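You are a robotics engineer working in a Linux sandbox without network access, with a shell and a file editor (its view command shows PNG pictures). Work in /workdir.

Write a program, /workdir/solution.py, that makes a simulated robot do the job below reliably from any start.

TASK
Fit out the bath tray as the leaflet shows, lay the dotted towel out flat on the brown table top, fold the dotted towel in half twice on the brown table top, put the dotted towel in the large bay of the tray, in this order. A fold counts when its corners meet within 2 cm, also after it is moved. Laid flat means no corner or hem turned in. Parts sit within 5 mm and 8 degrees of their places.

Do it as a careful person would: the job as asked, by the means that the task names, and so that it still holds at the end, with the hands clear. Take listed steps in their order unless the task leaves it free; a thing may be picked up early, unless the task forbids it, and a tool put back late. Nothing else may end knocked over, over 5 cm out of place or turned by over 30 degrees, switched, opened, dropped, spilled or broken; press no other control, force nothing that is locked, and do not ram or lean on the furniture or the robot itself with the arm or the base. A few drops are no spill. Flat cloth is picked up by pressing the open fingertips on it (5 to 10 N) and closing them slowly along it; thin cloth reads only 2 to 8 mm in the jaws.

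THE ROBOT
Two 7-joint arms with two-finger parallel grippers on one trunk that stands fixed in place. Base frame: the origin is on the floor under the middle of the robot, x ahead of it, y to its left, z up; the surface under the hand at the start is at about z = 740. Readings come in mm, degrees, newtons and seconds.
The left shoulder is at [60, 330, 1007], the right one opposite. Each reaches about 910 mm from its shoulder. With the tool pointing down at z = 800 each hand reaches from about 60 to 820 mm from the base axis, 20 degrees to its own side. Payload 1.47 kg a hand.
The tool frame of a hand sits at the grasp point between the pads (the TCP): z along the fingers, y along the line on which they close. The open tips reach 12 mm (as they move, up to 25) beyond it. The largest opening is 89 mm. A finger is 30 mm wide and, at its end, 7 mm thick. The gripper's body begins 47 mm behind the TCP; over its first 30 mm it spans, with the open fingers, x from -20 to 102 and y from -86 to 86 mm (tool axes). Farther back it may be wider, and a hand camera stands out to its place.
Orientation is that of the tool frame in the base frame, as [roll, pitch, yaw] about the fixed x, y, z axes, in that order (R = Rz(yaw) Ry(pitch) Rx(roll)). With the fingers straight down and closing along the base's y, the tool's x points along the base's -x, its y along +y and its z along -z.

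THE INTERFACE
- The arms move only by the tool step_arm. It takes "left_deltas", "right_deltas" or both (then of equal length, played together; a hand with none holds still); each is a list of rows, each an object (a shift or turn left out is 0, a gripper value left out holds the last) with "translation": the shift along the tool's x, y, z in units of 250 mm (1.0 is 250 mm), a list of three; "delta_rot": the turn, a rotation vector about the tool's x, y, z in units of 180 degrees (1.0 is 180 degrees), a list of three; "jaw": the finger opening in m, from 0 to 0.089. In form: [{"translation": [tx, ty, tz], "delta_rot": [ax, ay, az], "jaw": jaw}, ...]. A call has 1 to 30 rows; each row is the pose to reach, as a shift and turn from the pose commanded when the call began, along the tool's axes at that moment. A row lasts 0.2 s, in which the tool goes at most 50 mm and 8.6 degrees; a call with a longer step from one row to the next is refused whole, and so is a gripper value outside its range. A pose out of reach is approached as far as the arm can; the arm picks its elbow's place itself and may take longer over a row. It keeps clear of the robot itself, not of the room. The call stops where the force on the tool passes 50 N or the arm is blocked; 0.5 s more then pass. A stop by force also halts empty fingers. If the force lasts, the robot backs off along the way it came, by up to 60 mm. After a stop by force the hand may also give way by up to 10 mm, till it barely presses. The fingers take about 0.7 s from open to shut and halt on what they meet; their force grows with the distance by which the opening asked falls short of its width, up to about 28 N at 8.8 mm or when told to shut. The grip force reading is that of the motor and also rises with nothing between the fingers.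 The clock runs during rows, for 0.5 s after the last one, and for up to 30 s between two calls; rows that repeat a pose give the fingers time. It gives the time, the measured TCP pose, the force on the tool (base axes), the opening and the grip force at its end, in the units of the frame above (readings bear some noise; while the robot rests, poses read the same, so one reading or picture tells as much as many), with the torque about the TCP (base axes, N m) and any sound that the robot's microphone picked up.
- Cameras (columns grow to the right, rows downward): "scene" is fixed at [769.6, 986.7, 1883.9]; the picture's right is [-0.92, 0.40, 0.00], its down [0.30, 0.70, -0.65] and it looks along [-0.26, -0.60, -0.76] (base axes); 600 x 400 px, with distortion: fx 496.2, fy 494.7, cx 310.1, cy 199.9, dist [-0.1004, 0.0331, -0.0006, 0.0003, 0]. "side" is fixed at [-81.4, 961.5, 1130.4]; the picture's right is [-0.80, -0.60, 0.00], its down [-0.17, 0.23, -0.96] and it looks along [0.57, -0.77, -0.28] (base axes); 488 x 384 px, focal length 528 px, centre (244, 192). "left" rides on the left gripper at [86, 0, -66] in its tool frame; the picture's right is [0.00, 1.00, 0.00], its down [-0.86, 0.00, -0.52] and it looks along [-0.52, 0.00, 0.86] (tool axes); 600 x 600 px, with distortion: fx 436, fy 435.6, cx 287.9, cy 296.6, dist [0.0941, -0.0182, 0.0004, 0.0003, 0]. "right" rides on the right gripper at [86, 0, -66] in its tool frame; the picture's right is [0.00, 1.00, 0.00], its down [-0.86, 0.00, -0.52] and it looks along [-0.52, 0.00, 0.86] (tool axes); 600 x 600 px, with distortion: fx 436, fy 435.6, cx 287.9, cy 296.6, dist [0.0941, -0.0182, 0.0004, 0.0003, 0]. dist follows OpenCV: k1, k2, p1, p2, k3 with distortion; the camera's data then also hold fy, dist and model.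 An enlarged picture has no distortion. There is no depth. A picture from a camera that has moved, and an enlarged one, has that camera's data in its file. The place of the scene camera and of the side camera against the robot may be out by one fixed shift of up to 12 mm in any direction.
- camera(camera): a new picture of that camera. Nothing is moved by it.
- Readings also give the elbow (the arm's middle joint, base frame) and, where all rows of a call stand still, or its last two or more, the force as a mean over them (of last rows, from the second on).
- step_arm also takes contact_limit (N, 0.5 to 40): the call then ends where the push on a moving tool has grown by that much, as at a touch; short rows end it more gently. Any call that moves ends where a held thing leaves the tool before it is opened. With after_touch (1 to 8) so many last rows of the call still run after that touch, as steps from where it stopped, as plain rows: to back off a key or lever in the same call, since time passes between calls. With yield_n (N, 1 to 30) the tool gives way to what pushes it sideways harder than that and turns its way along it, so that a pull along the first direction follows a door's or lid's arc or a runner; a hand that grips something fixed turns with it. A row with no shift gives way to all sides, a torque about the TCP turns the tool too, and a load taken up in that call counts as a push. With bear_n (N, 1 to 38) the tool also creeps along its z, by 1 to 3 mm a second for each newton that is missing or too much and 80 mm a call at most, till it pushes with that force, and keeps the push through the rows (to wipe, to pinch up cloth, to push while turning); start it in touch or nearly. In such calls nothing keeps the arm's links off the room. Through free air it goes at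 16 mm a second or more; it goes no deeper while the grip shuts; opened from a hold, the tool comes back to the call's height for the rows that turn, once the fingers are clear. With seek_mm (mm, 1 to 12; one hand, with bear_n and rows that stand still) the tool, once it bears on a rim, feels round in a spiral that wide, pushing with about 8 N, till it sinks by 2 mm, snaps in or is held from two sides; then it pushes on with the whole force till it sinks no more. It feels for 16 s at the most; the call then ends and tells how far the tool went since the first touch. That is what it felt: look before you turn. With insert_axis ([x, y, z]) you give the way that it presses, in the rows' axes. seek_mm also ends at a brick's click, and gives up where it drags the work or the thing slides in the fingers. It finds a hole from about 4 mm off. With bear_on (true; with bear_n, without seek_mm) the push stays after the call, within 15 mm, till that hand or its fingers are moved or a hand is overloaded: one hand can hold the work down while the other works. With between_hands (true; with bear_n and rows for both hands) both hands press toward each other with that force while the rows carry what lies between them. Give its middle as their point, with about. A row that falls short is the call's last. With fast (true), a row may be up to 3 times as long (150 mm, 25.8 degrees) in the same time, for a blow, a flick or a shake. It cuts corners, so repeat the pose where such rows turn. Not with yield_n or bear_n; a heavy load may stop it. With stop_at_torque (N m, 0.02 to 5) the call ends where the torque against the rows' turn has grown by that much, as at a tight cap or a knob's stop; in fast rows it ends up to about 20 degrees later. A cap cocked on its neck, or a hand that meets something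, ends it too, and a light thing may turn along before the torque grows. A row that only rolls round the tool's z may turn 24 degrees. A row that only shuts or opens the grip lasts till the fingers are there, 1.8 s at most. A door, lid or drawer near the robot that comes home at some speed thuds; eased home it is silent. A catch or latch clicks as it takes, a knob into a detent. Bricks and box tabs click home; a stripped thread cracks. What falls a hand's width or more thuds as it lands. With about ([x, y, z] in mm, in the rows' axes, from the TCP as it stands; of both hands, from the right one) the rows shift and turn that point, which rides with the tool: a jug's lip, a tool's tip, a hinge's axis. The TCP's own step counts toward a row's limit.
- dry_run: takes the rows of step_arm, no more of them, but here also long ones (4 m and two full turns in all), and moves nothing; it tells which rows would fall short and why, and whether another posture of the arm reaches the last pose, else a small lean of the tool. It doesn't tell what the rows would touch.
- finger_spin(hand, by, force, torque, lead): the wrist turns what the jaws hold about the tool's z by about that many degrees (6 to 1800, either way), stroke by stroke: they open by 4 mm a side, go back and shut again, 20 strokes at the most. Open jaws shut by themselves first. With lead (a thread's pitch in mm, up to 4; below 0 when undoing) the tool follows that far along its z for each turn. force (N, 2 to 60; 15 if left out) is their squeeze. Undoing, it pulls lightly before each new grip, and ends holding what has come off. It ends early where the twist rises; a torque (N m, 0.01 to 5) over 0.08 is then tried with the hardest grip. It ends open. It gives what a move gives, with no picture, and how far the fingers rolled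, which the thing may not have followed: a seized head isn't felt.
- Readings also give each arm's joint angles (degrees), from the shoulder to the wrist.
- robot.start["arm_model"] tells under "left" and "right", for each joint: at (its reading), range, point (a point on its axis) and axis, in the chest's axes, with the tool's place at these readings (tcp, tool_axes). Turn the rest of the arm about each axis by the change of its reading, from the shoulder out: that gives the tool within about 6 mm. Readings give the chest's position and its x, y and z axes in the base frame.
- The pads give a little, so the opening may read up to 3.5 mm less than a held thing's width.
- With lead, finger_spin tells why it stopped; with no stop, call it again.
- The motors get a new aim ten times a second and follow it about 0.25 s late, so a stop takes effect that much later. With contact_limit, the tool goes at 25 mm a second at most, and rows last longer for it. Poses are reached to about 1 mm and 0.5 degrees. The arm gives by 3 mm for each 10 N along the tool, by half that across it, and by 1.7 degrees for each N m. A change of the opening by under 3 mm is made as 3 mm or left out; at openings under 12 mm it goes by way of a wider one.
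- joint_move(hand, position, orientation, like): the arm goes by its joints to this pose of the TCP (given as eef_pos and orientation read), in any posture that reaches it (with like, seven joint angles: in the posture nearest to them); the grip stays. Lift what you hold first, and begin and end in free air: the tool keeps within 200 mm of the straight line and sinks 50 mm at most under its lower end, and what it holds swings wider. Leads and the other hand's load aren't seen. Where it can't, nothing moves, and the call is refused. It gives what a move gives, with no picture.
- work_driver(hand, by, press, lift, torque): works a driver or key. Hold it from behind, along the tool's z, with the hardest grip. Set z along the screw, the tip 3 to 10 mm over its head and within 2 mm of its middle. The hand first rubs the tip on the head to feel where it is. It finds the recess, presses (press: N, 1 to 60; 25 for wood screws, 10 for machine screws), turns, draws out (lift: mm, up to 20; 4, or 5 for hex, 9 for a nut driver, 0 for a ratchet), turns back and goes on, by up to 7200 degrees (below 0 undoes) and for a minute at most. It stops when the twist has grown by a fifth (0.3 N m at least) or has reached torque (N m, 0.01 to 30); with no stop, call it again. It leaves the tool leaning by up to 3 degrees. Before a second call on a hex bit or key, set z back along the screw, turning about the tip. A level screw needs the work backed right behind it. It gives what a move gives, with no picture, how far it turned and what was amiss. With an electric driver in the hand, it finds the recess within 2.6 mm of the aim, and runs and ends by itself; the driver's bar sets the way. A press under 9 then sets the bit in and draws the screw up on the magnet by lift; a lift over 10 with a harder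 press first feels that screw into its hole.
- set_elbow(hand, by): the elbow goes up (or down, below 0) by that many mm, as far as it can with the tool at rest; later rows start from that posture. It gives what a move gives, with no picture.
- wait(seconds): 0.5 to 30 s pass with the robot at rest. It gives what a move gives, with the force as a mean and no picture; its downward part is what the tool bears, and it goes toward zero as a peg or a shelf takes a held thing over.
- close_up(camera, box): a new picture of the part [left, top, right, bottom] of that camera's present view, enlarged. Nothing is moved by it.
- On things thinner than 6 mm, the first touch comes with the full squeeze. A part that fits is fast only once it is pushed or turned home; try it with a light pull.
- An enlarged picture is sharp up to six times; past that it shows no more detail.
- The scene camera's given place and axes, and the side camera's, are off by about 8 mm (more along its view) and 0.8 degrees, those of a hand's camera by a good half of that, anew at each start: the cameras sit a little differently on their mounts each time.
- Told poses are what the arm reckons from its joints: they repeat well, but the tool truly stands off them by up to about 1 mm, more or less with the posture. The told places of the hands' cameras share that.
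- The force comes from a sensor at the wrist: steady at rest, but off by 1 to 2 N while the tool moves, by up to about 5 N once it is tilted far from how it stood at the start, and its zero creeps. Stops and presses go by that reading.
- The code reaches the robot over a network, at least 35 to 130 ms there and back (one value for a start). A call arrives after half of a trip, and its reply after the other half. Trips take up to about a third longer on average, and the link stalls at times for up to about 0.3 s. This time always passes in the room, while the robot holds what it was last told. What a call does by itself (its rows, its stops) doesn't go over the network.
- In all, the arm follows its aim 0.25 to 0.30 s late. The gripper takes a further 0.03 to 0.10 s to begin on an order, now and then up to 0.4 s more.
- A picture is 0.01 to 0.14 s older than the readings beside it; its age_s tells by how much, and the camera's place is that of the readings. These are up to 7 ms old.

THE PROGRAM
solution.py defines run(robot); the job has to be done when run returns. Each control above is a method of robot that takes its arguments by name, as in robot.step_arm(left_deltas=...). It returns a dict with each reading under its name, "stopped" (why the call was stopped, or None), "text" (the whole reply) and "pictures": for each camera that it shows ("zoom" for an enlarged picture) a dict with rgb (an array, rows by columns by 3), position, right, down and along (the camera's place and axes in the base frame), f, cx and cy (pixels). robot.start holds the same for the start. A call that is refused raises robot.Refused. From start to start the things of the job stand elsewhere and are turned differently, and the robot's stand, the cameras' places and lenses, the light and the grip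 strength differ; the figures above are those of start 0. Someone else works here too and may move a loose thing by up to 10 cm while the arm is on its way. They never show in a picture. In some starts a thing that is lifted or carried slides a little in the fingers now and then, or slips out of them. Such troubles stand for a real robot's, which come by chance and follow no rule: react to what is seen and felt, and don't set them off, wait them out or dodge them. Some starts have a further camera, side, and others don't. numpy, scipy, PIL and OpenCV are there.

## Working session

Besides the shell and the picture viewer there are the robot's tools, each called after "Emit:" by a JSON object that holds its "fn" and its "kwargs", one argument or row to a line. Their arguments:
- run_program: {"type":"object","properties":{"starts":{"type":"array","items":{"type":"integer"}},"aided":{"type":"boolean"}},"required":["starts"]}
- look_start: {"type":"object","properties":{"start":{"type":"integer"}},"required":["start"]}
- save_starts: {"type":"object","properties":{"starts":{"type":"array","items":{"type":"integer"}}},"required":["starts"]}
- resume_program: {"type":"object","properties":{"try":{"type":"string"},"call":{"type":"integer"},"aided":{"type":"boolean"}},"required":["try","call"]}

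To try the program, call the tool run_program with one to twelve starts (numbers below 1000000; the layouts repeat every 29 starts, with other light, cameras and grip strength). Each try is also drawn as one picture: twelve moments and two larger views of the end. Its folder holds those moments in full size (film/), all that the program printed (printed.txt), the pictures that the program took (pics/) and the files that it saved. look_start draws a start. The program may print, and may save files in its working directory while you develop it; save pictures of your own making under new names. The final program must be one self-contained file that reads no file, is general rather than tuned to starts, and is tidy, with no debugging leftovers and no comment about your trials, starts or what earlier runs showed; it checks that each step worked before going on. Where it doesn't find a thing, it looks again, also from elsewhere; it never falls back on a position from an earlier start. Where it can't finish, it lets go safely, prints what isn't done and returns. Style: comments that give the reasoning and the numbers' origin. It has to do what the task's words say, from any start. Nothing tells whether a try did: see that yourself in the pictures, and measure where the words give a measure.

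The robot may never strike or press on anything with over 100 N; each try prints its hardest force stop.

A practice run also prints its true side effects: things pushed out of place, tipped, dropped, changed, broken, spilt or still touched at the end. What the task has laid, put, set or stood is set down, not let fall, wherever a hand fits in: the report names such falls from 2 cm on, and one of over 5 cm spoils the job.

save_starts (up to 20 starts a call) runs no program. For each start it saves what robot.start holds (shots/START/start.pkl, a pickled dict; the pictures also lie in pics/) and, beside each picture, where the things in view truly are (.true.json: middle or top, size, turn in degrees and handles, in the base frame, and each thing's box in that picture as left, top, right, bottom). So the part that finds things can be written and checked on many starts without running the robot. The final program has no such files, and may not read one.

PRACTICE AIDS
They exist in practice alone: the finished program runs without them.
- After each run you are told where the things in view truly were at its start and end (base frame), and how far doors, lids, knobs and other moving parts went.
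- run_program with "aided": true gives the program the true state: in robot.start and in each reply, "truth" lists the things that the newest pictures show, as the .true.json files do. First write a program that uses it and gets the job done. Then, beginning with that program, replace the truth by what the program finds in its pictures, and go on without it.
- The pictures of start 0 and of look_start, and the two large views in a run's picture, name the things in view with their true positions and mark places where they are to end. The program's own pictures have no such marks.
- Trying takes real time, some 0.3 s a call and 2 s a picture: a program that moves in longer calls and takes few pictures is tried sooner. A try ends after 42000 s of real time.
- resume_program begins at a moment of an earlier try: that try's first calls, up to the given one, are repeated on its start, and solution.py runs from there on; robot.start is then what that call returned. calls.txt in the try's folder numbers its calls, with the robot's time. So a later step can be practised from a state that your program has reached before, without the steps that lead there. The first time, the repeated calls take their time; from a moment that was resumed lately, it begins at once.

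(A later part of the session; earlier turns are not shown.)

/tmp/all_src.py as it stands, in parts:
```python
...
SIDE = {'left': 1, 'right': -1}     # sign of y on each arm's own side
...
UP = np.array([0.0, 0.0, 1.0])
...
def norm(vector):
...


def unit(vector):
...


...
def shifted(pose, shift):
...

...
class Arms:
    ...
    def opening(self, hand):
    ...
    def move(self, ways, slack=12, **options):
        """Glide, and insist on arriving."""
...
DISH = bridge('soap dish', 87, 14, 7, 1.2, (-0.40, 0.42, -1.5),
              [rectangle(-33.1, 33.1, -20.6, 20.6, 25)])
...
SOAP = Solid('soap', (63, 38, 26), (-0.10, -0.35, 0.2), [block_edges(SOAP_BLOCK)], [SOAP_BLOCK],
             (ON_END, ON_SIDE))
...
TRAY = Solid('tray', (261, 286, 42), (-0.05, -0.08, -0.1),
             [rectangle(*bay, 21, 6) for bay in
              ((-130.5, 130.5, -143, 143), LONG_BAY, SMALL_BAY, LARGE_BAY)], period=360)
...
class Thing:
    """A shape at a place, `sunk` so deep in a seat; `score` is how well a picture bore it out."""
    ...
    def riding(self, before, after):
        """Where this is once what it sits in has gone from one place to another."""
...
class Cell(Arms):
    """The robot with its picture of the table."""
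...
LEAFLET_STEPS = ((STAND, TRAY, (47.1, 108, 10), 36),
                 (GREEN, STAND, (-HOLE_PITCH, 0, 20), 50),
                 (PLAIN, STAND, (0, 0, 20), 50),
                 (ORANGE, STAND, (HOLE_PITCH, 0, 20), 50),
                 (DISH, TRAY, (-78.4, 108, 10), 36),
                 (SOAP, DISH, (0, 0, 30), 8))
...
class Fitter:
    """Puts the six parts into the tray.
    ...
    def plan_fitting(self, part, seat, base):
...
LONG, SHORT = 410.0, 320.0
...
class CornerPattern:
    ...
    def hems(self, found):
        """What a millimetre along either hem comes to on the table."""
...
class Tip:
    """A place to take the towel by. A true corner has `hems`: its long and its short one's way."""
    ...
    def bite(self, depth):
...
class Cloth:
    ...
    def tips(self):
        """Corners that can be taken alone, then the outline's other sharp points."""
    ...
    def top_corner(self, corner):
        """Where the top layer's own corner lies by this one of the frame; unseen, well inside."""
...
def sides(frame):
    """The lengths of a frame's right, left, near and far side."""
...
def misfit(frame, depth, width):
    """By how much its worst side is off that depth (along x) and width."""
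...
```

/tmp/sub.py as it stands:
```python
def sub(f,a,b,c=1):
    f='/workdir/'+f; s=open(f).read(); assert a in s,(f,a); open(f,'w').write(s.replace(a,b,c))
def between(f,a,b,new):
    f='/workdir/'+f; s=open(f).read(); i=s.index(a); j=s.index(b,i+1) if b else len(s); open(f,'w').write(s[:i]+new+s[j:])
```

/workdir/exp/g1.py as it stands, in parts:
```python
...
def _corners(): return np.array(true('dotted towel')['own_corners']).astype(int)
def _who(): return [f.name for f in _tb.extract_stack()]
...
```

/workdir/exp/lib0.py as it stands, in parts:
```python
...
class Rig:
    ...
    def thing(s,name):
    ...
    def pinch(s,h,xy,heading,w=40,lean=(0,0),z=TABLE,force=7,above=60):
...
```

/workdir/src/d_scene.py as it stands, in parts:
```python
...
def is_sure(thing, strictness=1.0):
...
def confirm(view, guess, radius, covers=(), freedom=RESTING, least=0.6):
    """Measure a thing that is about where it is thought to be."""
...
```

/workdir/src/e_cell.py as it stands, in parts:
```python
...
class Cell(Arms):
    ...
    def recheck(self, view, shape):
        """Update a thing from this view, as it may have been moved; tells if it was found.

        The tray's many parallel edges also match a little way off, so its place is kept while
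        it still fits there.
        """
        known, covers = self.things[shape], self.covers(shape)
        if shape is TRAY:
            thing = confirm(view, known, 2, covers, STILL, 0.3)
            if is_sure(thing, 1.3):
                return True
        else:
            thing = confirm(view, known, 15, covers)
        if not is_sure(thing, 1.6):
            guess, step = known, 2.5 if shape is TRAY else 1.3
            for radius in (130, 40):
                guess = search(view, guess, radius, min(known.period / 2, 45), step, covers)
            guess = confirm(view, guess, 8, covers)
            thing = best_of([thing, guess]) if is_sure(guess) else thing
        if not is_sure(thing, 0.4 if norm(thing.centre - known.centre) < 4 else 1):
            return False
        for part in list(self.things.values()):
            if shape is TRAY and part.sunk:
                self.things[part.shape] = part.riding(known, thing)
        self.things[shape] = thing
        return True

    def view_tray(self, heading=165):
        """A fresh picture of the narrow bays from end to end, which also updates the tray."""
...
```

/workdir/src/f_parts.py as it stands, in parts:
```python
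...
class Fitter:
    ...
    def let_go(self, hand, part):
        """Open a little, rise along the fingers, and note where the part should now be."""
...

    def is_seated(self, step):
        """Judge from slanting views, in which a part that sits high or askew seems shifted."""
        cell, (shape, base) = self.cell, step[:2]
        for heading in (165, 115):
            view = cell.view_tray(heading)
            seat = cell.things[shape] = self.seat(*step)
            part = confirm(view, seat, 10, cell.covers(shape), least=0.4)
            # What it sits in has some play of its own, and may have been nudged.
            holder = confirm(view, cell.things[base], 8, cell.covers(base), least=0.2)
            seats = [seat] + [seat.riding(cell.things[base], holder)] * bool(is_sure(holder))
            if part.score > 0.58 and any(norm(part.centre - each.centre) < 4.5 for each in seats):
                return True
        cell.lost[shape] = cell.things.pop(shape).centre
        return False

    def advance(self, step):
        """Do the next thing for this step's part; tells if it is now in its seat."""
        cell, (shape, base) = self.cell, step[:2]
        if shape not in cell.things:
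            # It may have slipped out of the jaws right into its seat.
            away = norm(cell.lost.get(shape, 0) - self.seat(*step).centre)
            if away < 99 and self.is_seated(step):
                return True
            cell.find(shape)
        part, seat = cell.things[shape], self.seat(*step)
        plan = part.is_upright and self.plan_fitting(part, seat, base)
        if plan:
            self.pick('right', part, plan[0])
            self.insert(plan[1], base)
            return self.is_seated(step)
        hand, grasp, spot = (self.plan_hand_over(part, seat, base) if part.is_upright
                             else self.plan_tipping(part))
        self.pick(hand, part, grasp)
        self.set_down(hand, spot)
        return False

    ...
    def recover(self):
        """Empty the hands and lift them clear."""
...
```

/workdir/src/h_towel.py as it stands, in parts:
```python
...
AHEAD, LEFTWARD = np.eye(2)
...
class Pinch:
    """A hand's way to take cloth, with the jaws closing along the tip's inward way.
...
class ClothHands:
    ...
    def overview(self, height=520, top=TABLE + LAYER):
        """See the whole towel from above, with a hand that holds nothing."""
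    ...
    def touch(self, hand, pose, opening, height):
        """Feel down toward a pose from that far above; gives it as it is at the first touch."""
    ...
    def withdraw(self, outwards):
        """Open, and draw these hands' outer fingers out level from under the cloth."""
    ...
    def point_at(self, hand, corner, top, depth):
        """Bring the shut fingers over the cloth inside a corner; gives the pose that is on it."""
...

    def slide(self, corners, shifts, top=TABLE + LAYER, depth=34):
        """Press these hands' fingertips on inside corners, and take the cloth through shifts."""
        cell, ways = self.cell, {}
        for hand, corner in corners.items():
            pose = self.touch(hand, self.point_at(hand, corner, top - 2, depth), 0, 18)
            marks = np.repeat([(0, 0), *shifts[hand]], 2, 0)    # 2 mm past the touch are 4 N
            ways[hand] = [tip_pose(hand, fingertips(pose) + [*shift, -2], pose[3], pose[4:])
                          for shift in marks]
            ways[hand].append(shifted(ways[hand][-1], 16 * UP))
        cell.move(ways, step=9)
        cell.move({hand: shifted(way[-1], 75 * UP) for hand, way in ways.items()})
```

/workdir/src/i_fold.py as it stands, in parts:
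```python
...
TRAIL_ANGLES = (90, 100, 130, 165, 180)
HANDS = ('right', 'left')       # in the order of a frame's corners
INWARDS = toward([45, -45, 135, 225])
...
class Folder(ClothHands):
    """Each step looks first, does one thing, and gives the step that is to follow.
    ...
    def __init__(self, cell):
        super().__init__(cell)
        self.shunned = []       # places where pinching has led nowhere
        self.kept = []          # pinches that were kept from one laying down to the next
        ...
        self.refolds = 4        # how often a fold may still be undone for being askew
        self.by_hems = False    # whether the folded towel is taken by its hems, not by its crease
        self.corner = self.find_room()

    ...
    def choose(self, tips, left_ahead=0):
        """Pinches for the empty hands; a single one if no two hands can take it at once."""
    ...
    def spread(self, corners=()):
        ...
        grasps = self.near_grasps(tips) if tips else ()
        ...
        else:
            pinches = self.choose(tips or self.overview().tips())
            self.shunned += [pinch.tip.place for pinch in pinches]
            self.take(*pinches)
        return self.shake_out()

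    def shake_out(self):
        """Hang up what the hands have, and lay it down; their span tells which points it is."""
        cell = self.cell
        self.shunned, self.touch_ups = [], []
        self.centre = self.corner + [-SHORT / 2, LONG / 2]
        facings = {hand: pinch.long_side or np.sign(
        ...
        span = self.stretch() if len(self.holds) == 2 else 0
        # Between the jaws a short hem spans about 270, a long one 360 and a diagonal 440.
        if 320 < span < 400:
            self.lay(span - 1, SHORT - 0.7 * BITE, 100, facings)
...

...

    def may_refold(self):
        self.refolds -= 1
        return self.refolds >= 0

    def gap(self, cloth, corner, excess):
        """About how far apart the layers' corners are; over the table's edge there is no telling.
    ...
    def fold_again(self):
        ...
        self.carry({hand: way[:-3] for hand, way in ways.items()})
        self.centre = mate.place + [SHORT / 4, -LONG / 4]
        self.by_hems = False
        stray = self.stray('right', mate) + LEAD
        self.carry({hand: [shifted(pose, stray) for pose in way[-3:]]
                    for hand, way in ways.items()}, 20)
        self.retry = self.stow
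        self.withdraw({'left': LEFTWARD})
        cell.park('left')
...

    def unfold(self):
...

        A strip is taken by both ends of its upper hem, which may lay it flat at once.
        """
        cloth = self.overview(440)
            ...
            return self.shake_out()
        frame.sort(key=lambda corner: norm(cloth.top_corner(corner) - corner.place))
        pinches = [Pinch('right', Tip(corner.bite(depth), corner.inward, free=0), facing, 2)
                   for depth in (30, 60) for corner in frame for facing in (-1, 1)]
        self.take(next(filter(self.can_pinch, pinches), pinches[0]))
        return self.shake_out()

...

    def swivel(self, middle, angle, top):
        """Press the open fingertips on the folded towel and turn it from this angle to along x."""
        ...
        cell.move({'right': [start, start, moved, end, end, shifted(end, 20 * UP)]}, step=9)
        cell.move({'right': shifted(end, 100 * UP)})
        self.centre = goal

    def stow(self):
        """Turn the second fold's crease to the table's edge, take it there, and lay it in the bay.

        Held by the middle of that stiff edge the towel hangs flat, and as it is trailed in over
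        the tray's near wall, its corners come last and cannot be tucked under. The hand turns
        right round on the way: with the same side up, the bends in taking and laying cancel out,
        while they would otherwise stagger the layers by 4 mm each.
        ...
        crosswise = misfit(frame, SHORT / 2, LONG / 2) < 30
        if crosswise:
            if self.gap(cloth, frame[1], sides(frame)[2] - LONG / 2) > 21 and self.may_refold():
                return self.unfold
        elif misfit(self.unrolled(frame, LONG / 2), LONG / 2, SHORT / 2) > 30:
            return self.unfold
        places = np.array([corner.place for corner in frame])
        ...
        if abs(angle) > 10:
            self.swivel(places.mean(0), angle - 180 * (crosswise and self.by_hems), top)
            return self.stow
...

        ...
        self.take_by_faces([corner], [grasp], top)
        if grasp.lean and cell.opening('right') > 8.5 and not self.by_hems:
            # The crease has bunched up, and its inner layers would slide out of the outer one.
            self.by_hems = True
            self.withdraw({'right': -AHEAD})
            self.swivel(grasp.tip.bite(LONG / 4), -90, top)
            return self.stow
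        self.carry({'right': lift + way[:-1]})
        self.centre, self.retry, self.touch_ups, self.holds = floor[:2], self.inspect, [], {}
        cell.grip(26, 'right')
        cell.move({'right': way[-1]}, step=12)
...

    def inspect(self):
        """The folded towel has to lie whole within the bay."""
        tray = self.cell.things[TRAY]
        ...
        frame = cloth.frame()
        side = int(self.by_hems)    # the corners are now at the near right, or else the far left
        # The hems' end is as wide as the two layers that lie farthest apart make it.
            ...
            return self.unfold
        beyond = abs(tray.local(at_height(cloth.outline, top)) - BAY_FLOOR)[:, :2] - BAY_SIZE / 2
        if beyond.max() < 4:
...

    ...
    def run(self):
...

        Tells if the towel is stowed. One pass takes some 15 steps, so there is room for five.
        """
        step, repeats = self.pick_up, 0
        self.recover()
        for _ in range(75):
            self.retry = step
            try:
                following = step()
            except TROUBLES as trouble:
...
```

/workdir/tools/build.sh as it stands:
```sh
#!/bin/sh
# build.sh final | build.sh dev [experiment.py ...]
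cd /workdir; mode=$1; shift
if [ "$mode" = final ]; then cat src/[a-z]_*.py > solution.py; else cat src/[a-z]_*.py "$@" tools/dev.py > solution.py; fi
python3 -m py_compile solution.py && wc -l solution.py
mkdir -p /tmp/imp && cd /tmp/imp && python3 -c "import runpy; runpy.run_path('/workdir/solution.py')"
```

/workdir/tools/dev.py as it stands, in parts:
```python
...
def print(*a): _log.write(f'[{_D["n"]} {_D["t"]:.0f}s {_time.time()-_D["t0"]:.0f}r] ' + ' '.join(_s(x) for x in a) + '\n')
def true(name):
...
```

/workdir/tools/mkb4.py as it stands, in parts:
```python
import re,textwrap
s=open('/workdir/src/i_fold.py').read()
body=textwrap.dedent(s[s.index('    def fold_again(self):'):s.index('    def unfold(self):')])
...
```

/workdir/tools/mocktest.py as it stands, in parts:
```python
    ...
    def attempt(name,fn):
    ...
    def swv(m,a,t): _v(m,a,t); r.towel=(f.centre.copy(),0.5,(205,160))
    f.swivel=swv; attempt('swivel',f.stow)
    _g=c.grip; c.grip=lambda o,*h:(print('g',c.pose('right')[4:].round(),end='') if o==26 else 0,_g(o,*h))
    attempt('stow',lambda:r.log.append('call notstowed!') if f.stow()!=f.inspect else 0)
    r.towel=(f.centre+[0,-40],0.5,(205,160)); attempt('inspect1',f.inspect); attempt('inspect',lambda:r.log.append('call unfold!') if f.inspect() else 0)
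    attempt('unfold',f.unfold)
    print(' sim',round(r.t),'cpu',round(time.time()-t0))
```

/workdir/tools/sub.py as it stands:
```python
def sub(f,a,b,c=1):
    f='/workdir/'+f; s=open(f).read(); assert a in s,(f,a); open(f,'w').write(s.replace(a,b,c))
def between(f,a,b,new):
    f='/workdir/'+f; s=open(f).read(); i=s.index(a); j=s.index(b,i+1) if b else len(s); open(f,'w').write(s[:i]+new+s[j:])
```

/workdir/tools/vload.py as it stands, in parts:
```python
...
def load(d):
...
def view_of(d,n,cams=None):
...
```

```bash
cd /workdir; grep -n -i "pat" exp/*.py | head -12; grep -n "def confirm" -A14 src/d_scene.py; cp -r src old/src_060b
cat > /tmp/e1.py <<'EOF'
exec(open('/workdir/tools/sub.py').read())
# 1. seats
sub('src/e_cell.py','''        for part in list(self.things.values()):
            if shape is TRAY and part.sunk:
                self.things[part.shape] = part.riding(known, thing)
        self.things[shape] = thing
        return True
''','''        self.relocate(thing)
        return True

    def relocate(self, thing):
        """Note a thing's new place; what has been fitted into the tray goes along with it."""
        for part in list(self.things.values()):
            if thing.shape is TRAY and part.sunk:
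                self.things[part.shape] = part.riding(self.things[TRAY], thing)
        self.things[thing.shape] = thing
''')
between('src/f_parts.py','    def is_seated(self, step):','    def advance(self, step):','''    def is_seated(self, step):
        """Judge from slanting views, in which a part that sits high or askew seems shifted."""
        cell, (shape, base), perched = self.cell, step[:2], []
        for heading in (165, 115):
            view = cell.view_tray(heading)
            seat = cell.things[shape] = self.seat(*step)
            covers = cell.covers(shape)
            part = confirm(view, seat, 10, covers, least=0.4)
            # What it sits in has some play of its own, and may have been nudged.
            holder = confirm(view, cell.things[base], 8, cell.covers(base), least=0.2)
            for each in [cell.things[base]] + [holder] * bool(is_sure(holder)):
                place = seat.riding(cell.things[base], each)
                if part.score > 0.58 and norm(part.centre - place.centre) < 4.5:
                    cell.relocate(each)
                    cell.relocate(place)
                    return True
            on_rim = Thing(shape, seat.centre + seat.sunk * UP, seat.axes)
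            perched.append(confirm(view, on_rim, 10, covers, least=0.4))
        if all(map(is_sure, perched)) and norm(perched[0].centre - perched[1].centre) < 3:
            cell.relocate(perched[0])       # it stands on its seat's rim, to be taken again
        else:
            cell.lost[shape] = cell.things.pop(shape).centre
        return False

''')
# 2.-7. towel
F='src/i_fold.py'
sub(F,'''        self.by_hems = False    # whether the folded towel is taken by its hems, not by its crease
''','''        self.gathered = 1       # at which corner of its frame the folded towel's own four lie
''')
sub(F,'''            pinches = self.choose(tips or self.overview().tips())
            self.shunned += [pinch.tip.place for pinch in pinches]
''','''            pinches = self.choose(tips or self.overview().tips())
            for keeper in list(self.holds):
                tip, place = pinches[0].tip, self.cell.place(keeper)[:2]
                if tip.hems is not None and tip.hems[1] @ unit(place - tip.place) > 0.85:
                    # A short hem lies between them, so the long one runs to the corner let go.
                    self.shunned = [place]
                    self.let_go(keeper, SIDE[keeper] * LEFTWARD)
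                    return self.spread
            self.shunned += [pinch.tip.place for pinch in pinches]
''')
sub(F,'''        # Between the jaws a short hem spans about 270, a long one 360 and a diagonal 440.
        if 320 < span < 400:''','''        # Between the jaws a short hem spans 270 at most, a long one about 360, a diagonal 440.
        if 275 < span < 400:''')
sub(F,'''        self.centre = mate.place + [SHORT / 4, -LONG / 4]
        self.by_hems = False
''','''        self.centre, self.gathered = mate.place + [SHORT / 4, -LONG / 4], 1
''')
sub(F,'''        self.retry = self.stow
''','''        self.retry, self.touch_ups = self.stow, []
''')
sub(F,'''        A strip is taken by both ends of its upper hem, which may lay it flat at once.
''','''        A strip is taken by both ends of its upper hem, which may lay it flat at once. After
        both folds it is taken by its topmost corner.
''')
sub(F,'''        frame.sort(key=lambda corner: norm(cloth.top_corner(corner) - corner.place))
        pinches = [Pinch('right', Tip(corner.bite(depth), corner.inward, free=0), facing, 2)
                   for depth in (30, 60) for corner in frame for facing in (-1, 1)]
''','''        frame.sort(key=lambda corner: -corner.inward @ INWARDS[self.gathered])
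        pinches = [Pinch('right', Tip(corner.bite(depth), corner.inward, free=0), facing, 2)
                   for corner in frame for depth in (30, 45, 60) for facing in (-1, 1)]
''')
sub(F,'''        cell.move({'right': shifted(end, 100 * UP)})
        self.centre = goal
''','''        cell.move({'right': shifted(end, 100 * UP)})
        self.centre, self.gathered = goal, 3

    def settle(self, hand, corner, top):
        """Pat the topmost corner down, as the jaws leave it standing up; once for each laying."""
        self.touch_ups.append('pat')
        with contextlib.suppress(Trouble):
            self.pat(hand, corner, top)
''')
sub(F,'''        if crosswise:
            if self.gap(''','''        if crosswise:
            if 'pat' not in self.touch_ups:
                self.settle('left', frame[1], top)
                return self.stow
            if self.gap(''')
sub(F,'''angle - 180 * (crosswise and self.by_hems), top)''','angle, top)')
sub(F,'''        if grasp.lean and cell.opening('right') > 8.5 and not self.by_hems:
            # The crease has bunched up, and its inner layers would slide out of the outer one.
            self.by_hems = True
            self.withdraw({'right': -AHEAD})
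            self.swivel(grasp.tip.bite(LONG / 4), -90, top)
            return self.stow
''','''        if grasp.lean and cell.opening('right') > 8.5 and self.may_refold():
            # A smooth crease reads 4 to 7.5. This one has bunched up, and its inner layers would
            # slide out of the outer one.
            self.withdraw({'right': -AHEAD})
            self.centre = grasp.tip.bite(LONG / 4)
            return self.unfold
''')
sub(F,'''        self.centre, self.retry, self.touch_ups, self.holds = floor[:2], self.inspect, [], {}
''','''        self.centre, self.gathered, self.retry = floor[:2], 0, self.inspect
        self.touch_ups, self.holds = [], {}
''')
between(F,"        side = int(self.by_hems)","        beyond = abs(",'''        if misfit(frame, LONG / 2, SHORT / 2) > 30:
            return self.unfold
        if 'pat' not in self.touch_ups:
            self.settle('right', frame[0], top)
            return self.inspect
        # The hems' end is as wide as the two layers that lie farthest apart make it.
        excess = max(sides(frame)[0] - LONG / 2 - 3, 1.5 * (sides(frame)[2] - SHORT / 2))
        if self.gap(cloth, frame[0], excess) > 22.5 and self.may_refold():
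            return self.unfold
''')
sub(F,'"""The folded towel has to lie whole within the bay."""','"""The folded towel has to lie whole within the bay, with its corners still together."""')
sub(F,'''        Tells if the towel is stowed. One pass takes some 15 steps, so there is room for five.
        """
        step, repeats = self.pick_up, 0
        self.recover()
        for _ in range(75):
''','''        Tells if the towel is stowed.
        """
        step, repeats, began = self.pick_up, 0, self.cell.readings['time_s']
        self.recover()
        for _ in range(MOST_STEPS):
            if self.cell.readings['time_s'] - began > PATIENCE and step == self.spread:
                break
''')
sub(F,'''HANDS = ('right', 'left') ''','''# One pass takes some 17 steps and 500 s. With this much spent, no new one is begun.
MOST_STEPS, PATIENCE = 85, 2200
HANDS = ('right', 'left') ''')
sub('src/h_towel.py','''    def slide(self, corners, shifts,''','''    def pat(self, hand, corner, top):
        """Press a corner down, coming low from inside so that a standing tip is laid outward."""
        cell, pose = self.cell, self.point_at(hand, corner, top, 14)
        cell.move({hand: [shifted(pose, [*30 * corner.inward, rise]) for rise in (40, 11)]})
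        self.touch(hand, pose, 0, 8)
        cell.move({hand: shifted(pose, 90 * UP)})

    def slide(self, corners, shifts,''')
EOF
python3 /tmp/e1.py && sh tools/build.sh final; awk 'length>100{print FILENAME": "FNR}' src/*.py; grep -n by_hems src/*.py
```

```text
exp/b5.py:14:            self.overview(400, top); print('PATTED', *_gaps())
exp/lib0.py:2:from scipy.spatial.transform import Rotation as Rot
exp/lib0.py:45:    def play(s,paths,jaws=None,**kw):
exp/lib0.py:46:        n=len(next(iter(paths.values()))); jaws=jaws or {}
exp/lib0.py:48:            a={h+'_deltas':s.rows(h,p[i:i+30],jaws.get(h,[None]*n)[i:i+30]) for h,p in paths.items()}
exp/lib0.py:59:        paths={h:[] for h in ways}
exp/lib0.py:64:            for h,w in ways.items(): paths[h]+=[w[i]+(w[i+1]-w[i])*k/n for k in range(1,n+1)]
exp/lib0.py:65:        jaws={h:[jaw]*len(p) for h,p in paths.items()}
exp/lib0.py:66:        return s.play(paths,jaws,**opts)
exp/lib1.py:27:    paths={}
exp/lib1.py:29:        c=g.pose(h); paths[h]=[c+np.array([0,0,0,(v-c[3])*k/n,0,0]) for k in range(1,n+1)]
exp/lib1.py:30:    a={h+'_deltas':[{'delta_rot':[0,0,float(((-(q[3]-g.pose(h)[3])+180)%360-180)/180)]} for q in p] for h,p in paths.items()}
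16:def confirm(view, guess, radius, covers=(), freedom=RESTING, least=0.6):
17-    """Measure a thing that is about where it is thought to be."""
18-    thing = search(view, guess, radius, 4 if guess.period else 0, covers=covers)
19-    return measure(view, thing, covers, freedom, least)
20-
21-
22-def seek(view, guess, reach, covers):
23-    """The best match for a part that rests like the guess, within `reach` of it in x and y."""
24-    low = np.maximum(guess.centre[:2] - reach, view.eye[:2] - 380)
25-    high = np.minimum(guess.centre[:2] + reach, view.eye[:2] + 380)
26-    if (high - low).min() < 130:
27-        return None
28-
29-    def near(xy, radius, step):
30-        there = guess.moved(at_height(xy - guess.centre[:2], 0))
2920 solution.py
```

```bash
cd /workdir; cat > /tmp/e2.py <<'EOF'
exec(open('/workdir/tools/sub.py').read())
F='src/i_fold.py'
sub(F,'''        self.gathered = 1 ''','''        self.deadline = cell.readings['time_s'] + PATIENCE
        self.gathered = 1 ''')
sub(F,'''    def may_refold(self):
        self.refolds -= 1
        return self.refolds >= 0
''','''    def time_left(self):
        return self.deadline - self.cell.readings['time_s']

    def may_refold(self):
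        """Undoing a fold is of use only while there is time to spread the towel again."""
        self.refolds -= 1
        return self.refolds >= 0 and self.time_left() > 300
''')
sub(F,'''        step, repeats, began = self.pick_up, 0, self.cell.readings['time_s']
''','''        step, repeats = self.pick_up, 0
''')
sub(F,"if self.cell.readings['time_s'] - began > PATIENCE and step == self.spread:","if step == self.spread and self.time_left() < 0:")
EOF
python3 /tmp/e2.py; sed -n 1,30p exp/b5.py; cat > /tmp/t1.py <<'EOF'
exec(open('/workdir/tools/vload.py').read())
for n in (69,70):
    v=view_of('060_start472',n)
    class R: start={}
    c=Cell(R()); c.things=dict(v.things); f=Fitter(c); step=LEAFLET_STEPS[5]
    seat=c.things[SOAP]=f.seat(*step); covers=c.covers(SOAP)
    on=Thing(SOAP,seat.centre+seat.sunk*UP,seat.axes)
    p=confirm(v,on,10,covers,least=0.4); print(n,p.centre,p.score,p.yaw,is_sure(p),'true',v.true[SOAP].centre,v.true[SOAP].yaw, 'seat',seat.centre)
    c.things[SOAP]=p
    c.leaflet=c.walls=c.heap=np.empty((0,3)); c.table_edge=c.things[TRAY].centre[0]-180
    print('plan',f.plan_fitting(p,seat,DISH) is not None)
EOF
python3 /tmp/t1.py; sed -n 1,60p tools/mock.py | cut -c1-220
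```

```text
LIMIT, PICS = 3300, 0
_inspect = Folder.inspect
def _gaps():
    c = np.array(true('dotted towel')['own_corners'], float); return 'gap', norm(c[:, None] - c).max(), 'xy', norm((c[:, None] - c)[..., :2]).max()
def inspect(self):
    r = _inspect(self)
    if true('dotted towel'): print('DONE' if r is None else 'NOTDONE', 'hems', self.by_hems, *_gaps())
    if r is None and not self.by_hems:
        top = self.cell.things[TRAY].world(BAY_FLOOR)[2] + 4 * LAYER
        c = np.array(true('dotted towel')['own_corners'], float); k = c[:, 2].argmax()
        with contextlib.suppress(Trouble):
            self.slide({'right': Tip(c[k, :2], INWARDS[0])}, {'right': [(0, 0)]}, top, 10)
            self.overview(400, top); print('PATTED', *_gaps())
    return r
Folder.inspect = inspect
_gap = Folder.gap
def gap(self, cloth, corner, excess):
    r = _gap(self, cloth, corner, excess); print('  askew', r, cloth.top_corner(corner) - corner.place, corner.missing, excess); return r
Folder.gap = gap
_mr = Folder.may_refold
def may_refold(self):
    print('REFOLD', _who()[-2]); return _mr(self)
Folder.may_refold = may_refold
_fa = Folder.fold_again
def fold_again(self):
    r = _fa(self)
    if r == self.stow:
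        print('> stow (before ironing)')
        frame = self.overview(340, TABLE + 4 * LAYER).frame()
69 [ 499.16 -191.75  809.  ] 0.9938999875025316 -1.3070026245692383 True true [ 499. -192.  809.] 180.0 seat [ 497.01 -191.92  801.  ]
plan True
70 [ 500.42 -192.17  809.  ] 0.9142029285430908 -0.48261022399995124 True true [ 499. -192.  809.] 180.0 seat [ 497.01 -191.92  801.  ]
plan True
"""kinematic stand-in for the robot: catches coding errors and infeasible plans before a long run"""
exec(open('/workdir/tools/vload.py').read())
class Mock:
    class Refused(Exception): pass
    def __init__(s, edge, ty):
        s.p={'left':np.array([460,270,1031,180,0,0.]),'right':np.array([460,-270,1031,-180,0,0.])}; s.w={h:88.7 for h in SIDE}; s.t=0; s.n=0
        s.towel=(np.array([edge+175,ty+260]),3,(320,410)); s.spans=[]; s.log=[]
        s.start=s.reply(); s.start['pictures']={}
    def reply(s,stopped=None):
        r={'stopped':stopped,'time_s':s.t,'text':''}
        for h,p in s.p.items():
            r.update({h+'_eef_pos':p[:3].tolist(),h+'_orientation':Rotation.from_matrix(tool_axes(p)).as_euler('xyz',degrees=True).tolist(),h+'_gripper_width':s.w[h],h+'_contact_force':[0,0,3],h+'_finger_force':0,h+'_elb
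        return r
    def step_arm(s,contact_limit=None,**k):
        base={h:s.p[h].copy() for h in SIDE if h+'_deltas' in k}; s.t+=.6; s.n+=1
        for i in range(len(k[next(iter(base))+'_deltas'])):
            s.t+=.2
            for h,b in base.items():
                row=k[h+'_deltas'][i]; A=tool_axes(b)
                q=pose_from(b[:3]+A@np.array(row.get('translation',[0,0,0]))*250,A@turn(np.array(row.get('delta_rot',[0,0,0]))*180),s.p[h][3])
                ang=np.degrees(Rotation.from_matrix(tool_axes(q)@tool_axes(s.p[h]).T).magnitude())
                if norm((q-s.p[h])[:3])>50*(1+2*k.get('fast',0)) or ang>8.6*(1+2*k.get('fast',0)): raise s.Refused(f'row {i} too long')
                if not 0<spare_reach(h,q)<520 or abs(wrist_roll(h,q))>172: s.log.append(f'call {s.n} {h} {q.round()} spare {spare_reach(h,q):.0f} roll {wrist_roll(h,q):.0f}')
                s.p[h]=q
                if 'jaw' in row: s.w[h]=max(row['jaw']*1000,2.5)
            g=clearance(s.p['left'],s.w['left'],np.vstack(hand_parts(s.p['right'],s.w['right'])),floor=False)
            if g<8: s.log.append(f'call {s.n} hands {g:.0f} {s.p["left"].round()} {s.p["right"].round()} {s.w}')
            W={h:(p[:3]-247*tool_axes(p)[:,2]) for h,p in s.p.items()}; g=min(norm((np.linspace(W[h],shoulder(h))-W[OTHER[h]])[:,:2]).min() for h in SIDE)
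            if g<118: s.log.append(f'call {s.n} arms {g:.0f} {s.p["left"].round()} {s.p["right"].round()}')
            for h in base:
                g=clearance(s.p[h],s.w[h],np.vstack([s.cell.obstacles(),PLATE]),floor=s.p[h][0]>s.cell.table_edge+35)
                if g<2: s.log.append(f'call {s.n} {h} {s.p[h].round()} gap {g:.0f}')
            if contact_limit and len(base)==2 and s.spans and norm((s.p['left']-s.p['right'])[:3])>s.spans[0]: s.spans.pop(0); return s.reply('touch')
            if contact_limit and any(s.p[h][2]-tip_length(s.w[h])<TABLE+2 for h in base): return s.reply('touch')
        return s.reply()
    def joint_move(s,hand,position,orientation,like):
        s.p[hand]=in_range(hand,pose_from(position,Rotation.from_euler('xyz',orientation,degrees=True).as_matrix(),0)); return s.reply()
    def wait(s,seconds): return s.reply()
    def camera(s,camera):
        p=s.p[camera]; A=tool_axes(p); pic=dict(position=p[:3]+A@LENS,right=A@[0,1,0],down=A@[-.857,0,-.515],along=A@[-.515,0,.857],f=436,cx=300,cy=300)
        x,y=np.meshgrid(*[(np.arange(1200)+.5-600)/872]*2); d=x[...,None]*pic['right']+y[...,None]*pic['down']+pic['along']
        P=(pic['position']+d*((743-pic['position'][2])/np.minimum(d[...,2:],-.01)))[...,:2]-s.towel[0]
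        v=P@toward(s.towel[1])+s.towel[2][0]/2; u=P@toward(s.towel[1]+90)+s.towel[2][1]/2
        inside=(u>0)&(v>0)&(v<s.towel[2][0])&(u<s.towel[2][1]); odd=u//13.666%2
        dot=(np.hypot(u%13.666-6.83,(v+6.83*odd)%13.666-6.83)<3.3)&(v>3.5)&(v<s.towel[2][0]-3.5)
        im=np.where(inside[...,None],np.where(dot[...,None],[30,45,95],[235,230,215]),[130,92,70]).astype(np.uint8)
        pic['rgb']=cv2.GaussianBlur(cv2.resize(im,(600,600),interpolation=cv2.INTER_AREA),(0,0),.6)
        r=s.reply(); r['pictures']={camera:pic}; return r
def mock_cell(edge,ty,footR,footL):
    r=Mock(edge,ty); c=r.cell=Cell(r); c.table_edge=edge; c.things[TRAY]=Thing(TRAY,[edge+180,ty-143,761],np.eye(3))
    for st in LEAFLET_STEPS: c.things[st[0]]=Fitter(c).seat(*st)
    a,b=np.add(footR,[edge,ty]),np.add(footL,[edge,ty]); sh,ac=grid(np.linspace(0,1,22),np.linspace(-212,212,30)).T
    c.leaflet=np.vstack([np.stack([sh*155,ac,sh*265],1),np.stack([sh*193,ac,0*sh],1)])@turn(UP*(angle_of(b-a)-90)).T+at_height((a+b)/2,TABLE)
    c.walls=np.vstack([grid([edge+700], np.arange(ty-513, 800, 40), range(740,1400,40)),grid(np.arange(100, edge+700, 40), [ty-513], range(740,1400,40))])
    c.heap=at_height([r.towel[0]],760)
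    for cam in c.cameras.values(): cam.table_tones=tones(np.array([130,92,70.]))
    return r,c
CASES=pickle.load(open('/workdir/tools/rooms.pkl','rb'))
```

```bash
cd /workdir; python3 - <<'EOF'
exec(open('/workdir/tools/sub.py').read())
M='tools/mocktest.py'
sub(M,"""f.swivel=swv; attempt('swivel',f.stow)""","""_pt=f.pat
    def pat(h,*a):
        try: _pt(h,*a); print('P',c.pose(h)[4:].round(),end='')
        except Trouble as t: print('NOPAT',h,t,end=''); raise
    f.pat=pat; f.touch_ups=[]
    f.swivel=swv; attempt('pat',f.stow); attempt('swivel',f.stow)""")
sub(M,"""r.towel=(f.centre+[0,-40],0.5,(205,160)); attempt('inspect1'""","""r.towel=(f.centre+[0,0],0.5,(205,160)); attempt('pat2',f.inspect); r.towel=(f.centre+[0,-40],0.5,(205,160)); attempt('inspect1'""")
sub(M,"""    attempt('unfold',f.unfold)""","""    _tk=f.take
    def tk(*p): print('nip',(p[0].tip.place-f.centre).round(),end=''); _tk(*p)
    f.take=tk; attempt('unfold',f.unfold)""")
EOF
sh tools/build.sh final; python3 -c "
import pickle; print(list(pickle.load(open('/workdir/tools/rooms.pkl','rb'))))"; (NOIRON=1 python3 tools/mocktest.py 0 2 4 6 8 10 12 14 16 18 20 22 24 26 28 > /tmp/m0.txt 2>&1 &  NOIRON=1 python3 tools/mocktest.py 1 3 5 7 9 11 13 15 17 19 21 23 25 27 > /tmp/m1.txt 2>&1; wait); cat /tmp/m0.txt /tmp/m1.txt | cut -c1-260
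```

```text
2925 solution.py
[0, 1, 2, 3, 4, 7, 9, 10, 14, 16, 17, 20, 21, 22, 23, 24, 26]
## 0 (295.0, -107.0) [630.  73.] [ 15. 180.] cpu 0.6 [45, 45]w [44, 44] [45]w [29] w [44] P [ 0. -0.][45]g [-35.  -0.]P [-0. -0.]nip [-79. -58.] sim 255 cpu 13
## 2 (195.0, -107.0) [542. 113.] [ 27. 220.] cpu 0.5 [0, 35]w [44, 44] [0]w [29] w [44] 
    fold2 call 44 right [233. 131. 890.   0.  -0. -45.] gap 0P [ 0. -0.][0]g [-35.   0.]P [-0. -0.]nip [-79. -58.] sim 230 cpu 12
## 4 (395.0, -257.0) [721. -17.] [  6. 240.] cpu 0.4 [45, 45]w [44, 44] [45]w [29] w [44] P [ 0. -0.][45]g [-15.  -0.]P [-0. -0.]nip [-79. -58.] sim 256 cpu 12
## 10 (245.0, -257.0) [574.  83.] [  9. 340.] cpu 0.4 [35, 45]w [44, 44] [45]w [29] w [44] P [0. 0.][35]g [-35.   0.]P [-0. -0.]nip [-79. -58.] sim 259 cpu 11
## 14 (295.0, -207.0) [642.  73.] [ 27. 280.] cpu 0.4 [45, 45]w [44, 44] [45]w [29] w [44] P [0. 0.][45]g [-35.   0.]P [-0. -0.]nip [-79. -58.] sim 258 cpu 12
## 16 (245.0, -157.0) [565.  83.] [  0. 240.] cpu 0.4 [35, 45]w [44, 44] [45]w [29] w [44] P [ 0. -0.][35]g [-35.   0.]P [-0. -0.]nip [-79. -58.] sim 257 cpu 12
## 20 (345.0, -207.0) [692.  33.] [ 27. 240.] cpu 0.4 [45, 45]w [44, 44] [45]w [29] w [44] P [ 0. -0.][45]g [-25.   0.]P [-0. -0.]nip [-79. -58.] sim 255 cpu 12
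## 22 (395.0, -307.0) [718. -27.] [  3. 280.] cpu 0.4 [45, 45]w [44, 44] [45]w [29] w [44] P [ 0. -0.][45]g [-15.  -0.]P [-0. -0.]nip [-79. -58.] sim 257 cpu 12
## 24 (395.0, -157.0) [742. -17.] [ 27. 140.] cpu 0.4 [45, 45]w [44, 44] [45]w [29] w [44] P [ 0. -0.][45]g [-15.   0.]P [-0. -0.]nip [-79. -58.] sim 252 cpu 11
## 26 (295.0, -207.0) [633.  73.] [ 18. 280.] cpu 0.4 [45, 45]w [44, 44] [45]w [29] w [44] P [0. 0.][45]g [-35.   0.]P [-0. -0.]nip [-79. -58.] sim 257 cpu 12
## 1 (345.0, -157.0) [683.  23.] [ 18. 180.] cpu 0.6 [45, 45]w [44, 44] [45]w [29] w [44] P [ 0. -0.][45]g [-25.   0.]P [-0. -0.]nip [-79. -58.] sim 254 cpu 13
## 3 (345.0, -207.0) [668.  33.] [  3. 240.] cpu 0.4 [45, 45]w [44, 44] [45]w [29] w [44] P [ 0. -0.][45]g [-25.   0.]P [-0. -0.]nip [-79. -58.] sim 256 cpu 12
## 7 (395.0, -257.0) [733. -17.] [ 18. 240.] cpu 0.4 [45, 45]w [44, 44] [45]w [29] w [44] P [ 0. -0.][45]g [-15.  -0.]P [-0. -0.]nip [-79. -58.] sim 256 cpu 12
## 9 (395.0, -157.0) [721. -17.] [  6. 140.] cpu 0.4 [45, 45]w [44, 44] [45]w [29] w [44] P [ 0. -0.][45]g [-15.   0.]P [-0. -0.]nip [-79. -58.] sim 251 cpu 11
## 17 (395.0, -207.0) [742. -27.] [ 27. 180.] cpu 0.4 [45, 45]w [44, 44] [45]w [29] w [44] P [ 0. -0.][45]g [-15.  -0.]P [0. 0.]nip [-79. -58.] sim 253 cpu 12
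## 21 (395.0, -307.0) [742. -27.] [ 27. 280.] cpu 0.4 [45, 45]w [44, 44] [45]w [29] w [44] P [ 0. -0.][45]g [-15.  -0.]P [-0. -0.]nip [-79. -58.] sim 258 cpu 12
## 23 (395.0, -257.0) [742. -17.] [ 27. 240.] cpu 0.4 [45, 45]w [44, 44] [45]w [29] w [44] P [ 0. -0.][45]g [-15.  -0.]P [-0. -0.]nip [-79. -58.] sim 256 cpu 12
```

```bash
cd /workdir; cat exp/b7.py; cat tools/seq.py | cut -c1-240; for s in 467 469 470 466; do echo $s; grep -E "DONE|> pick_up" runs/060_start$s/log.txt | head -3 | cut -c1-110; tail -1 runs/060_start$s/log.txt | cut -c1-100; done; cat exp/g1.py | cut -c1-200
```

```text
LIMIT, PICS = 5300, 0
_inspect = Folder.inspect
def _gaps():
    c = np.array(true('dotted towel')['own_corners'], float); return 'gap', norm(c[:, None] - c).max(), 'xy', norm((c[:, None] - c)[..., :2]).max()
def inspect(self):
    r = _inspect(self)
    if true('dotted towel'): print('DONE' if r is None else 'NOTDONE', 'hems', self.by_hems, *_gaps())
    if r is None and not getattr(self, 'forced', 0) and _time.time() - _D['t0'] < 3000:
        self.forced = 1; print('FORCED'); return self.unfold
    return r
Folder.inspect = inspect
_gap = Folder.gap
def gap(self, cloth, corner, excess):
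    r = _gap(self, cloth, corner, excess); print('  askew', r, cloth.top_corner(corner) - corner.place, corner.missing, excess); return r
Folder.gap = gap
_mr = Folder.may_refold
def may_refold(self):
    print('REFOLD', _who()[-2]); return _mr(self)
Folder.may_refold = may_refold
#!/usr/bin/env python3
"""seq.py glob...: the whole sequence of towel steps, with which true corners were taken and the spans"""
import sys,re,glob,numpy as np
for g in sys.argv[1:]:
  for d in sorted(glob.glob('/workdir/runs/'+g)):
    out=[]; c=None; last=''
    for l in open(d+'/log.txt'):
        m=re.search(r'TOP view(\d+) area (\S+) (\[\[.*?\]\]) open',l)
        if m: c=np.array(eval(m[3]),float); area=m[2]; view=m[1]
        m=re.search(r'> close_on (\w)\w+:\[<(\S+) (-?\d+),(-?\d+) a\S+ s(\S+)',l)
        if m and c is not None and last not in('fold_again','fold'):
            dd=np.linalg.norm(c[:,:2]-[int(m[3]),int(m[4])],axis=1); k=dd.argmin()
            out.append(m[1]+(str(k) if dd[k]<15 else f'{k}?' if dd[k]<45 else 'x')+('' if m[2]=='pt' else 'C'))
        m=re.search(r'STRETCHED (\d+)',l)
        if m: out.append(f'={m[1]}')
        m=re.match(r'\[(\d+) (\d+)s (\d+)r\] > (draw_out|smooth|fold|fold_again|unfold|stow|inspect|spread|swivel|iron)\b(.*)',l)
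        if m:
            if m[4] not in('iron','swivel','draw_out'): last=m[4]
            t={'draw_out':'D','smooth':'sm','fold':f'FOLD1({m[3]}r)','fold_again':'F2','unfold':f'UNFOLD(v{view})' if c is not None else 'UNFOLD','stow':'st','inspect':'in','spread':'|' if not m[5].strip() else '|near','swivel':'sw','iron':
            out.append(t)
        m=re.search(r'Trying again: (.*)',l)
        if m and c is not None: out.append('!'+m[1][:28].replace(' ','_'))
        m=re.search(r'(\d+)r\] (DONE|NOTDONE) hems (\w+) gap (\S+) xy (\S+)',l)
        if m: out.append(f'{m[2]}[{m[4]}/{m[5]}{" hems" if m[3]=="True" else ""} {m[1]}r]')
        if 'time limit' in l and 'Error' in l and 'raise' not in l: out.append('CUT')
    print(d.split('/')[-1].replace('start',''),' '.join(out))
467
[215 449s 687r] > pick_up
[422 930s 2191r] DONE hems False gap 13.5 xy 6.7
[606 1358s 3620r] DONE hems False gap 18.1 xy 10.8
[606 1358s 3620r] END
469
[202 422s 649r] > pick_up
[358 811s 1913r] DONE hems False gap 16.7 xy 13.0
[682 1523s 5300r] END
470
[207 447s 707r] > pick_up
[255 530s 985r] > pick_up
[422 921s 2408r] DONE hems False gap 13.0 xy 9.8
[693 1515s 5314r] END
466
[243 545s 760r] > pick_up
[751 1684s 5305r] END


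# ---- hooks for plan G
def _corners(): return np.array(true('dotted towel')['own_corners']).astype(int)
def _who(): return [f.name for f in _tb.extract_stack()]
def _peek(self, tag, hand=None):
    self.cell.look(hand or 'right'); print('PEEK', tag, _corners(), {h: fingertips(self.cell.pose(h)).round().astype(int) for h in self.holds})
    if PICS: pk(self.cell, f'{_D["n"]}{tag}')
_carry = Folder.carry
def carry(self, ways, step=30):
    long = len(list(ways.values())[0]) > 3 and {'fold', 'fold_again', 'stow'} & set(_who())
    if long: _peek(self, 'held')
    if long and PICS > 1 and 'stow' not in _who():
        for k in range(len(ways['right'])):
            _carry(self, {h: w[k:k + 1] for h, w in ways.items()}, step); _peek(self, 'way')
        return
    _carry(self, ways, step)
    if step == 20: _peek(self, 'laid')
Folder.carry = carry
_withdraw = Folder.withdraw
def withdraw(self, outwards):
    _withdraw(self, outwards); _peek(self, 'let')
Folder.withdraw = withdraw
_stray = Cloth.stray
def stray(self, corner):
    s = _stray(self, corner); print('  stray', s, 'mate', corner.place + s, _corners()); return s
Cloth.stray = stray
_side = Cloth.onto_side
def onto_side(self, tip, nearest):
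    s = _side(self, tip, nearest); print('  side', s.place, s.place - tip.place, _corners()); return s
Cloth.onto_side = onto_side
_overview = Folder.overview
def overview(self, height=520, *a):
    cloth = _overview(self, height, *a)
    if height < 500: print('  tops', [c for c in cloth.corners() if c.score > 0.7])
    return cloth
Folder.overview = overview
Folder.probe = lambda self, tag: _peek(self, tag)
PICS = 0
```

```bash
cd /workdir; cat > exp/b8.py <<'EOF'

LIMIT, PICS = 2700, 0
_inspect = Folder.inspect
def _gaps():
    if not true('dotted towel'): return ('none',)
    c = np.array(true('dotted towel')['own_corners'], float); return 'gap', norm(c[:, None] - c).max(), 'xy', norm((c[:, None] - c)[..., :2]).max()
def inspect(self):
    r = _inspect(self)
    if true('dotted towel') and r != self.inspect: print('DONE' if r is None else 'NOTDONE', 'hems', False, *_gaps())
    if r is None and not getattr(self, 'forced', 0):
        self.forced = 1; print('FORCED'); return self.unfold
    return r
Folder.inspect = inspect
_gap = Folder.gap
def gap(self, cloth, corner, excess):
    r = _gap(self, cloth, corner, excess); print('  askew', _who()[-2], r, cloth.top_corner(corner) - corner.place, corner.missing, excess, *_gaps()); return r
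Folder.gap = gap
_mr = Folder.may_refold
def may_refold(self):
    print('REFOLD', _who()[-2]); return _mr(self)
Folder.may_refold = may_refold
_pat = Folder.pat
def pat(self, hand, corner, top):
    print('PAT', hand, corner.place, *_gaps(), _corners())
    try: _pat(self, hand, corner, top)
    except Trouble as t: print('NOPAT', t); raise
Folder.pat = pat
EOF
sed -i 's/^MOST_STEPS, PATIENCE = 85, 2200/MOST_STEPS, PATIENCE = 85, 1600/' src/i_fold.py; sh tools/build.sh final; cp solution.py old/final_061.py; sh tools/build.sh dev exp/r.py exp/g1.py exp/b8.py; cp -r src old/src_061; grep -n "by_hems" exp/r.py exp/g1.py tools/dev.py; grep -n "for .* in (" tools/dev.py | cut -c1-260
```

```text
2925 solution.py
3152 solution.py
65:for _n in ('pick', 'set_down', 'insert', 'plan_tipping', 'recover'): _wrap(Fitter, _n)
75:    t = true('dotted towel'); return f"{_s(np.array(t['own_corners']).astype(int))} open {t['lies_open']} top {t.get('top_z')} " + str({k: v for k, v in t.items() if k not in ('name', 'centre', 'corners', 'own_corners', 'lies_open', 'top_z', 'box')} or '') 
80:for _n in ('pick_up', 'shake_out', 'take', 'take_by_faces', 'withdraw', 'let_go', 'recover', 'spread', 'smooth', 'iron', 'slide', 'draw_out', 'lay_open', 'fold', 'fold_again', 'unfold', 'stow', 'swivel', 'inspect'): _wrap(Folder, _n)
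```

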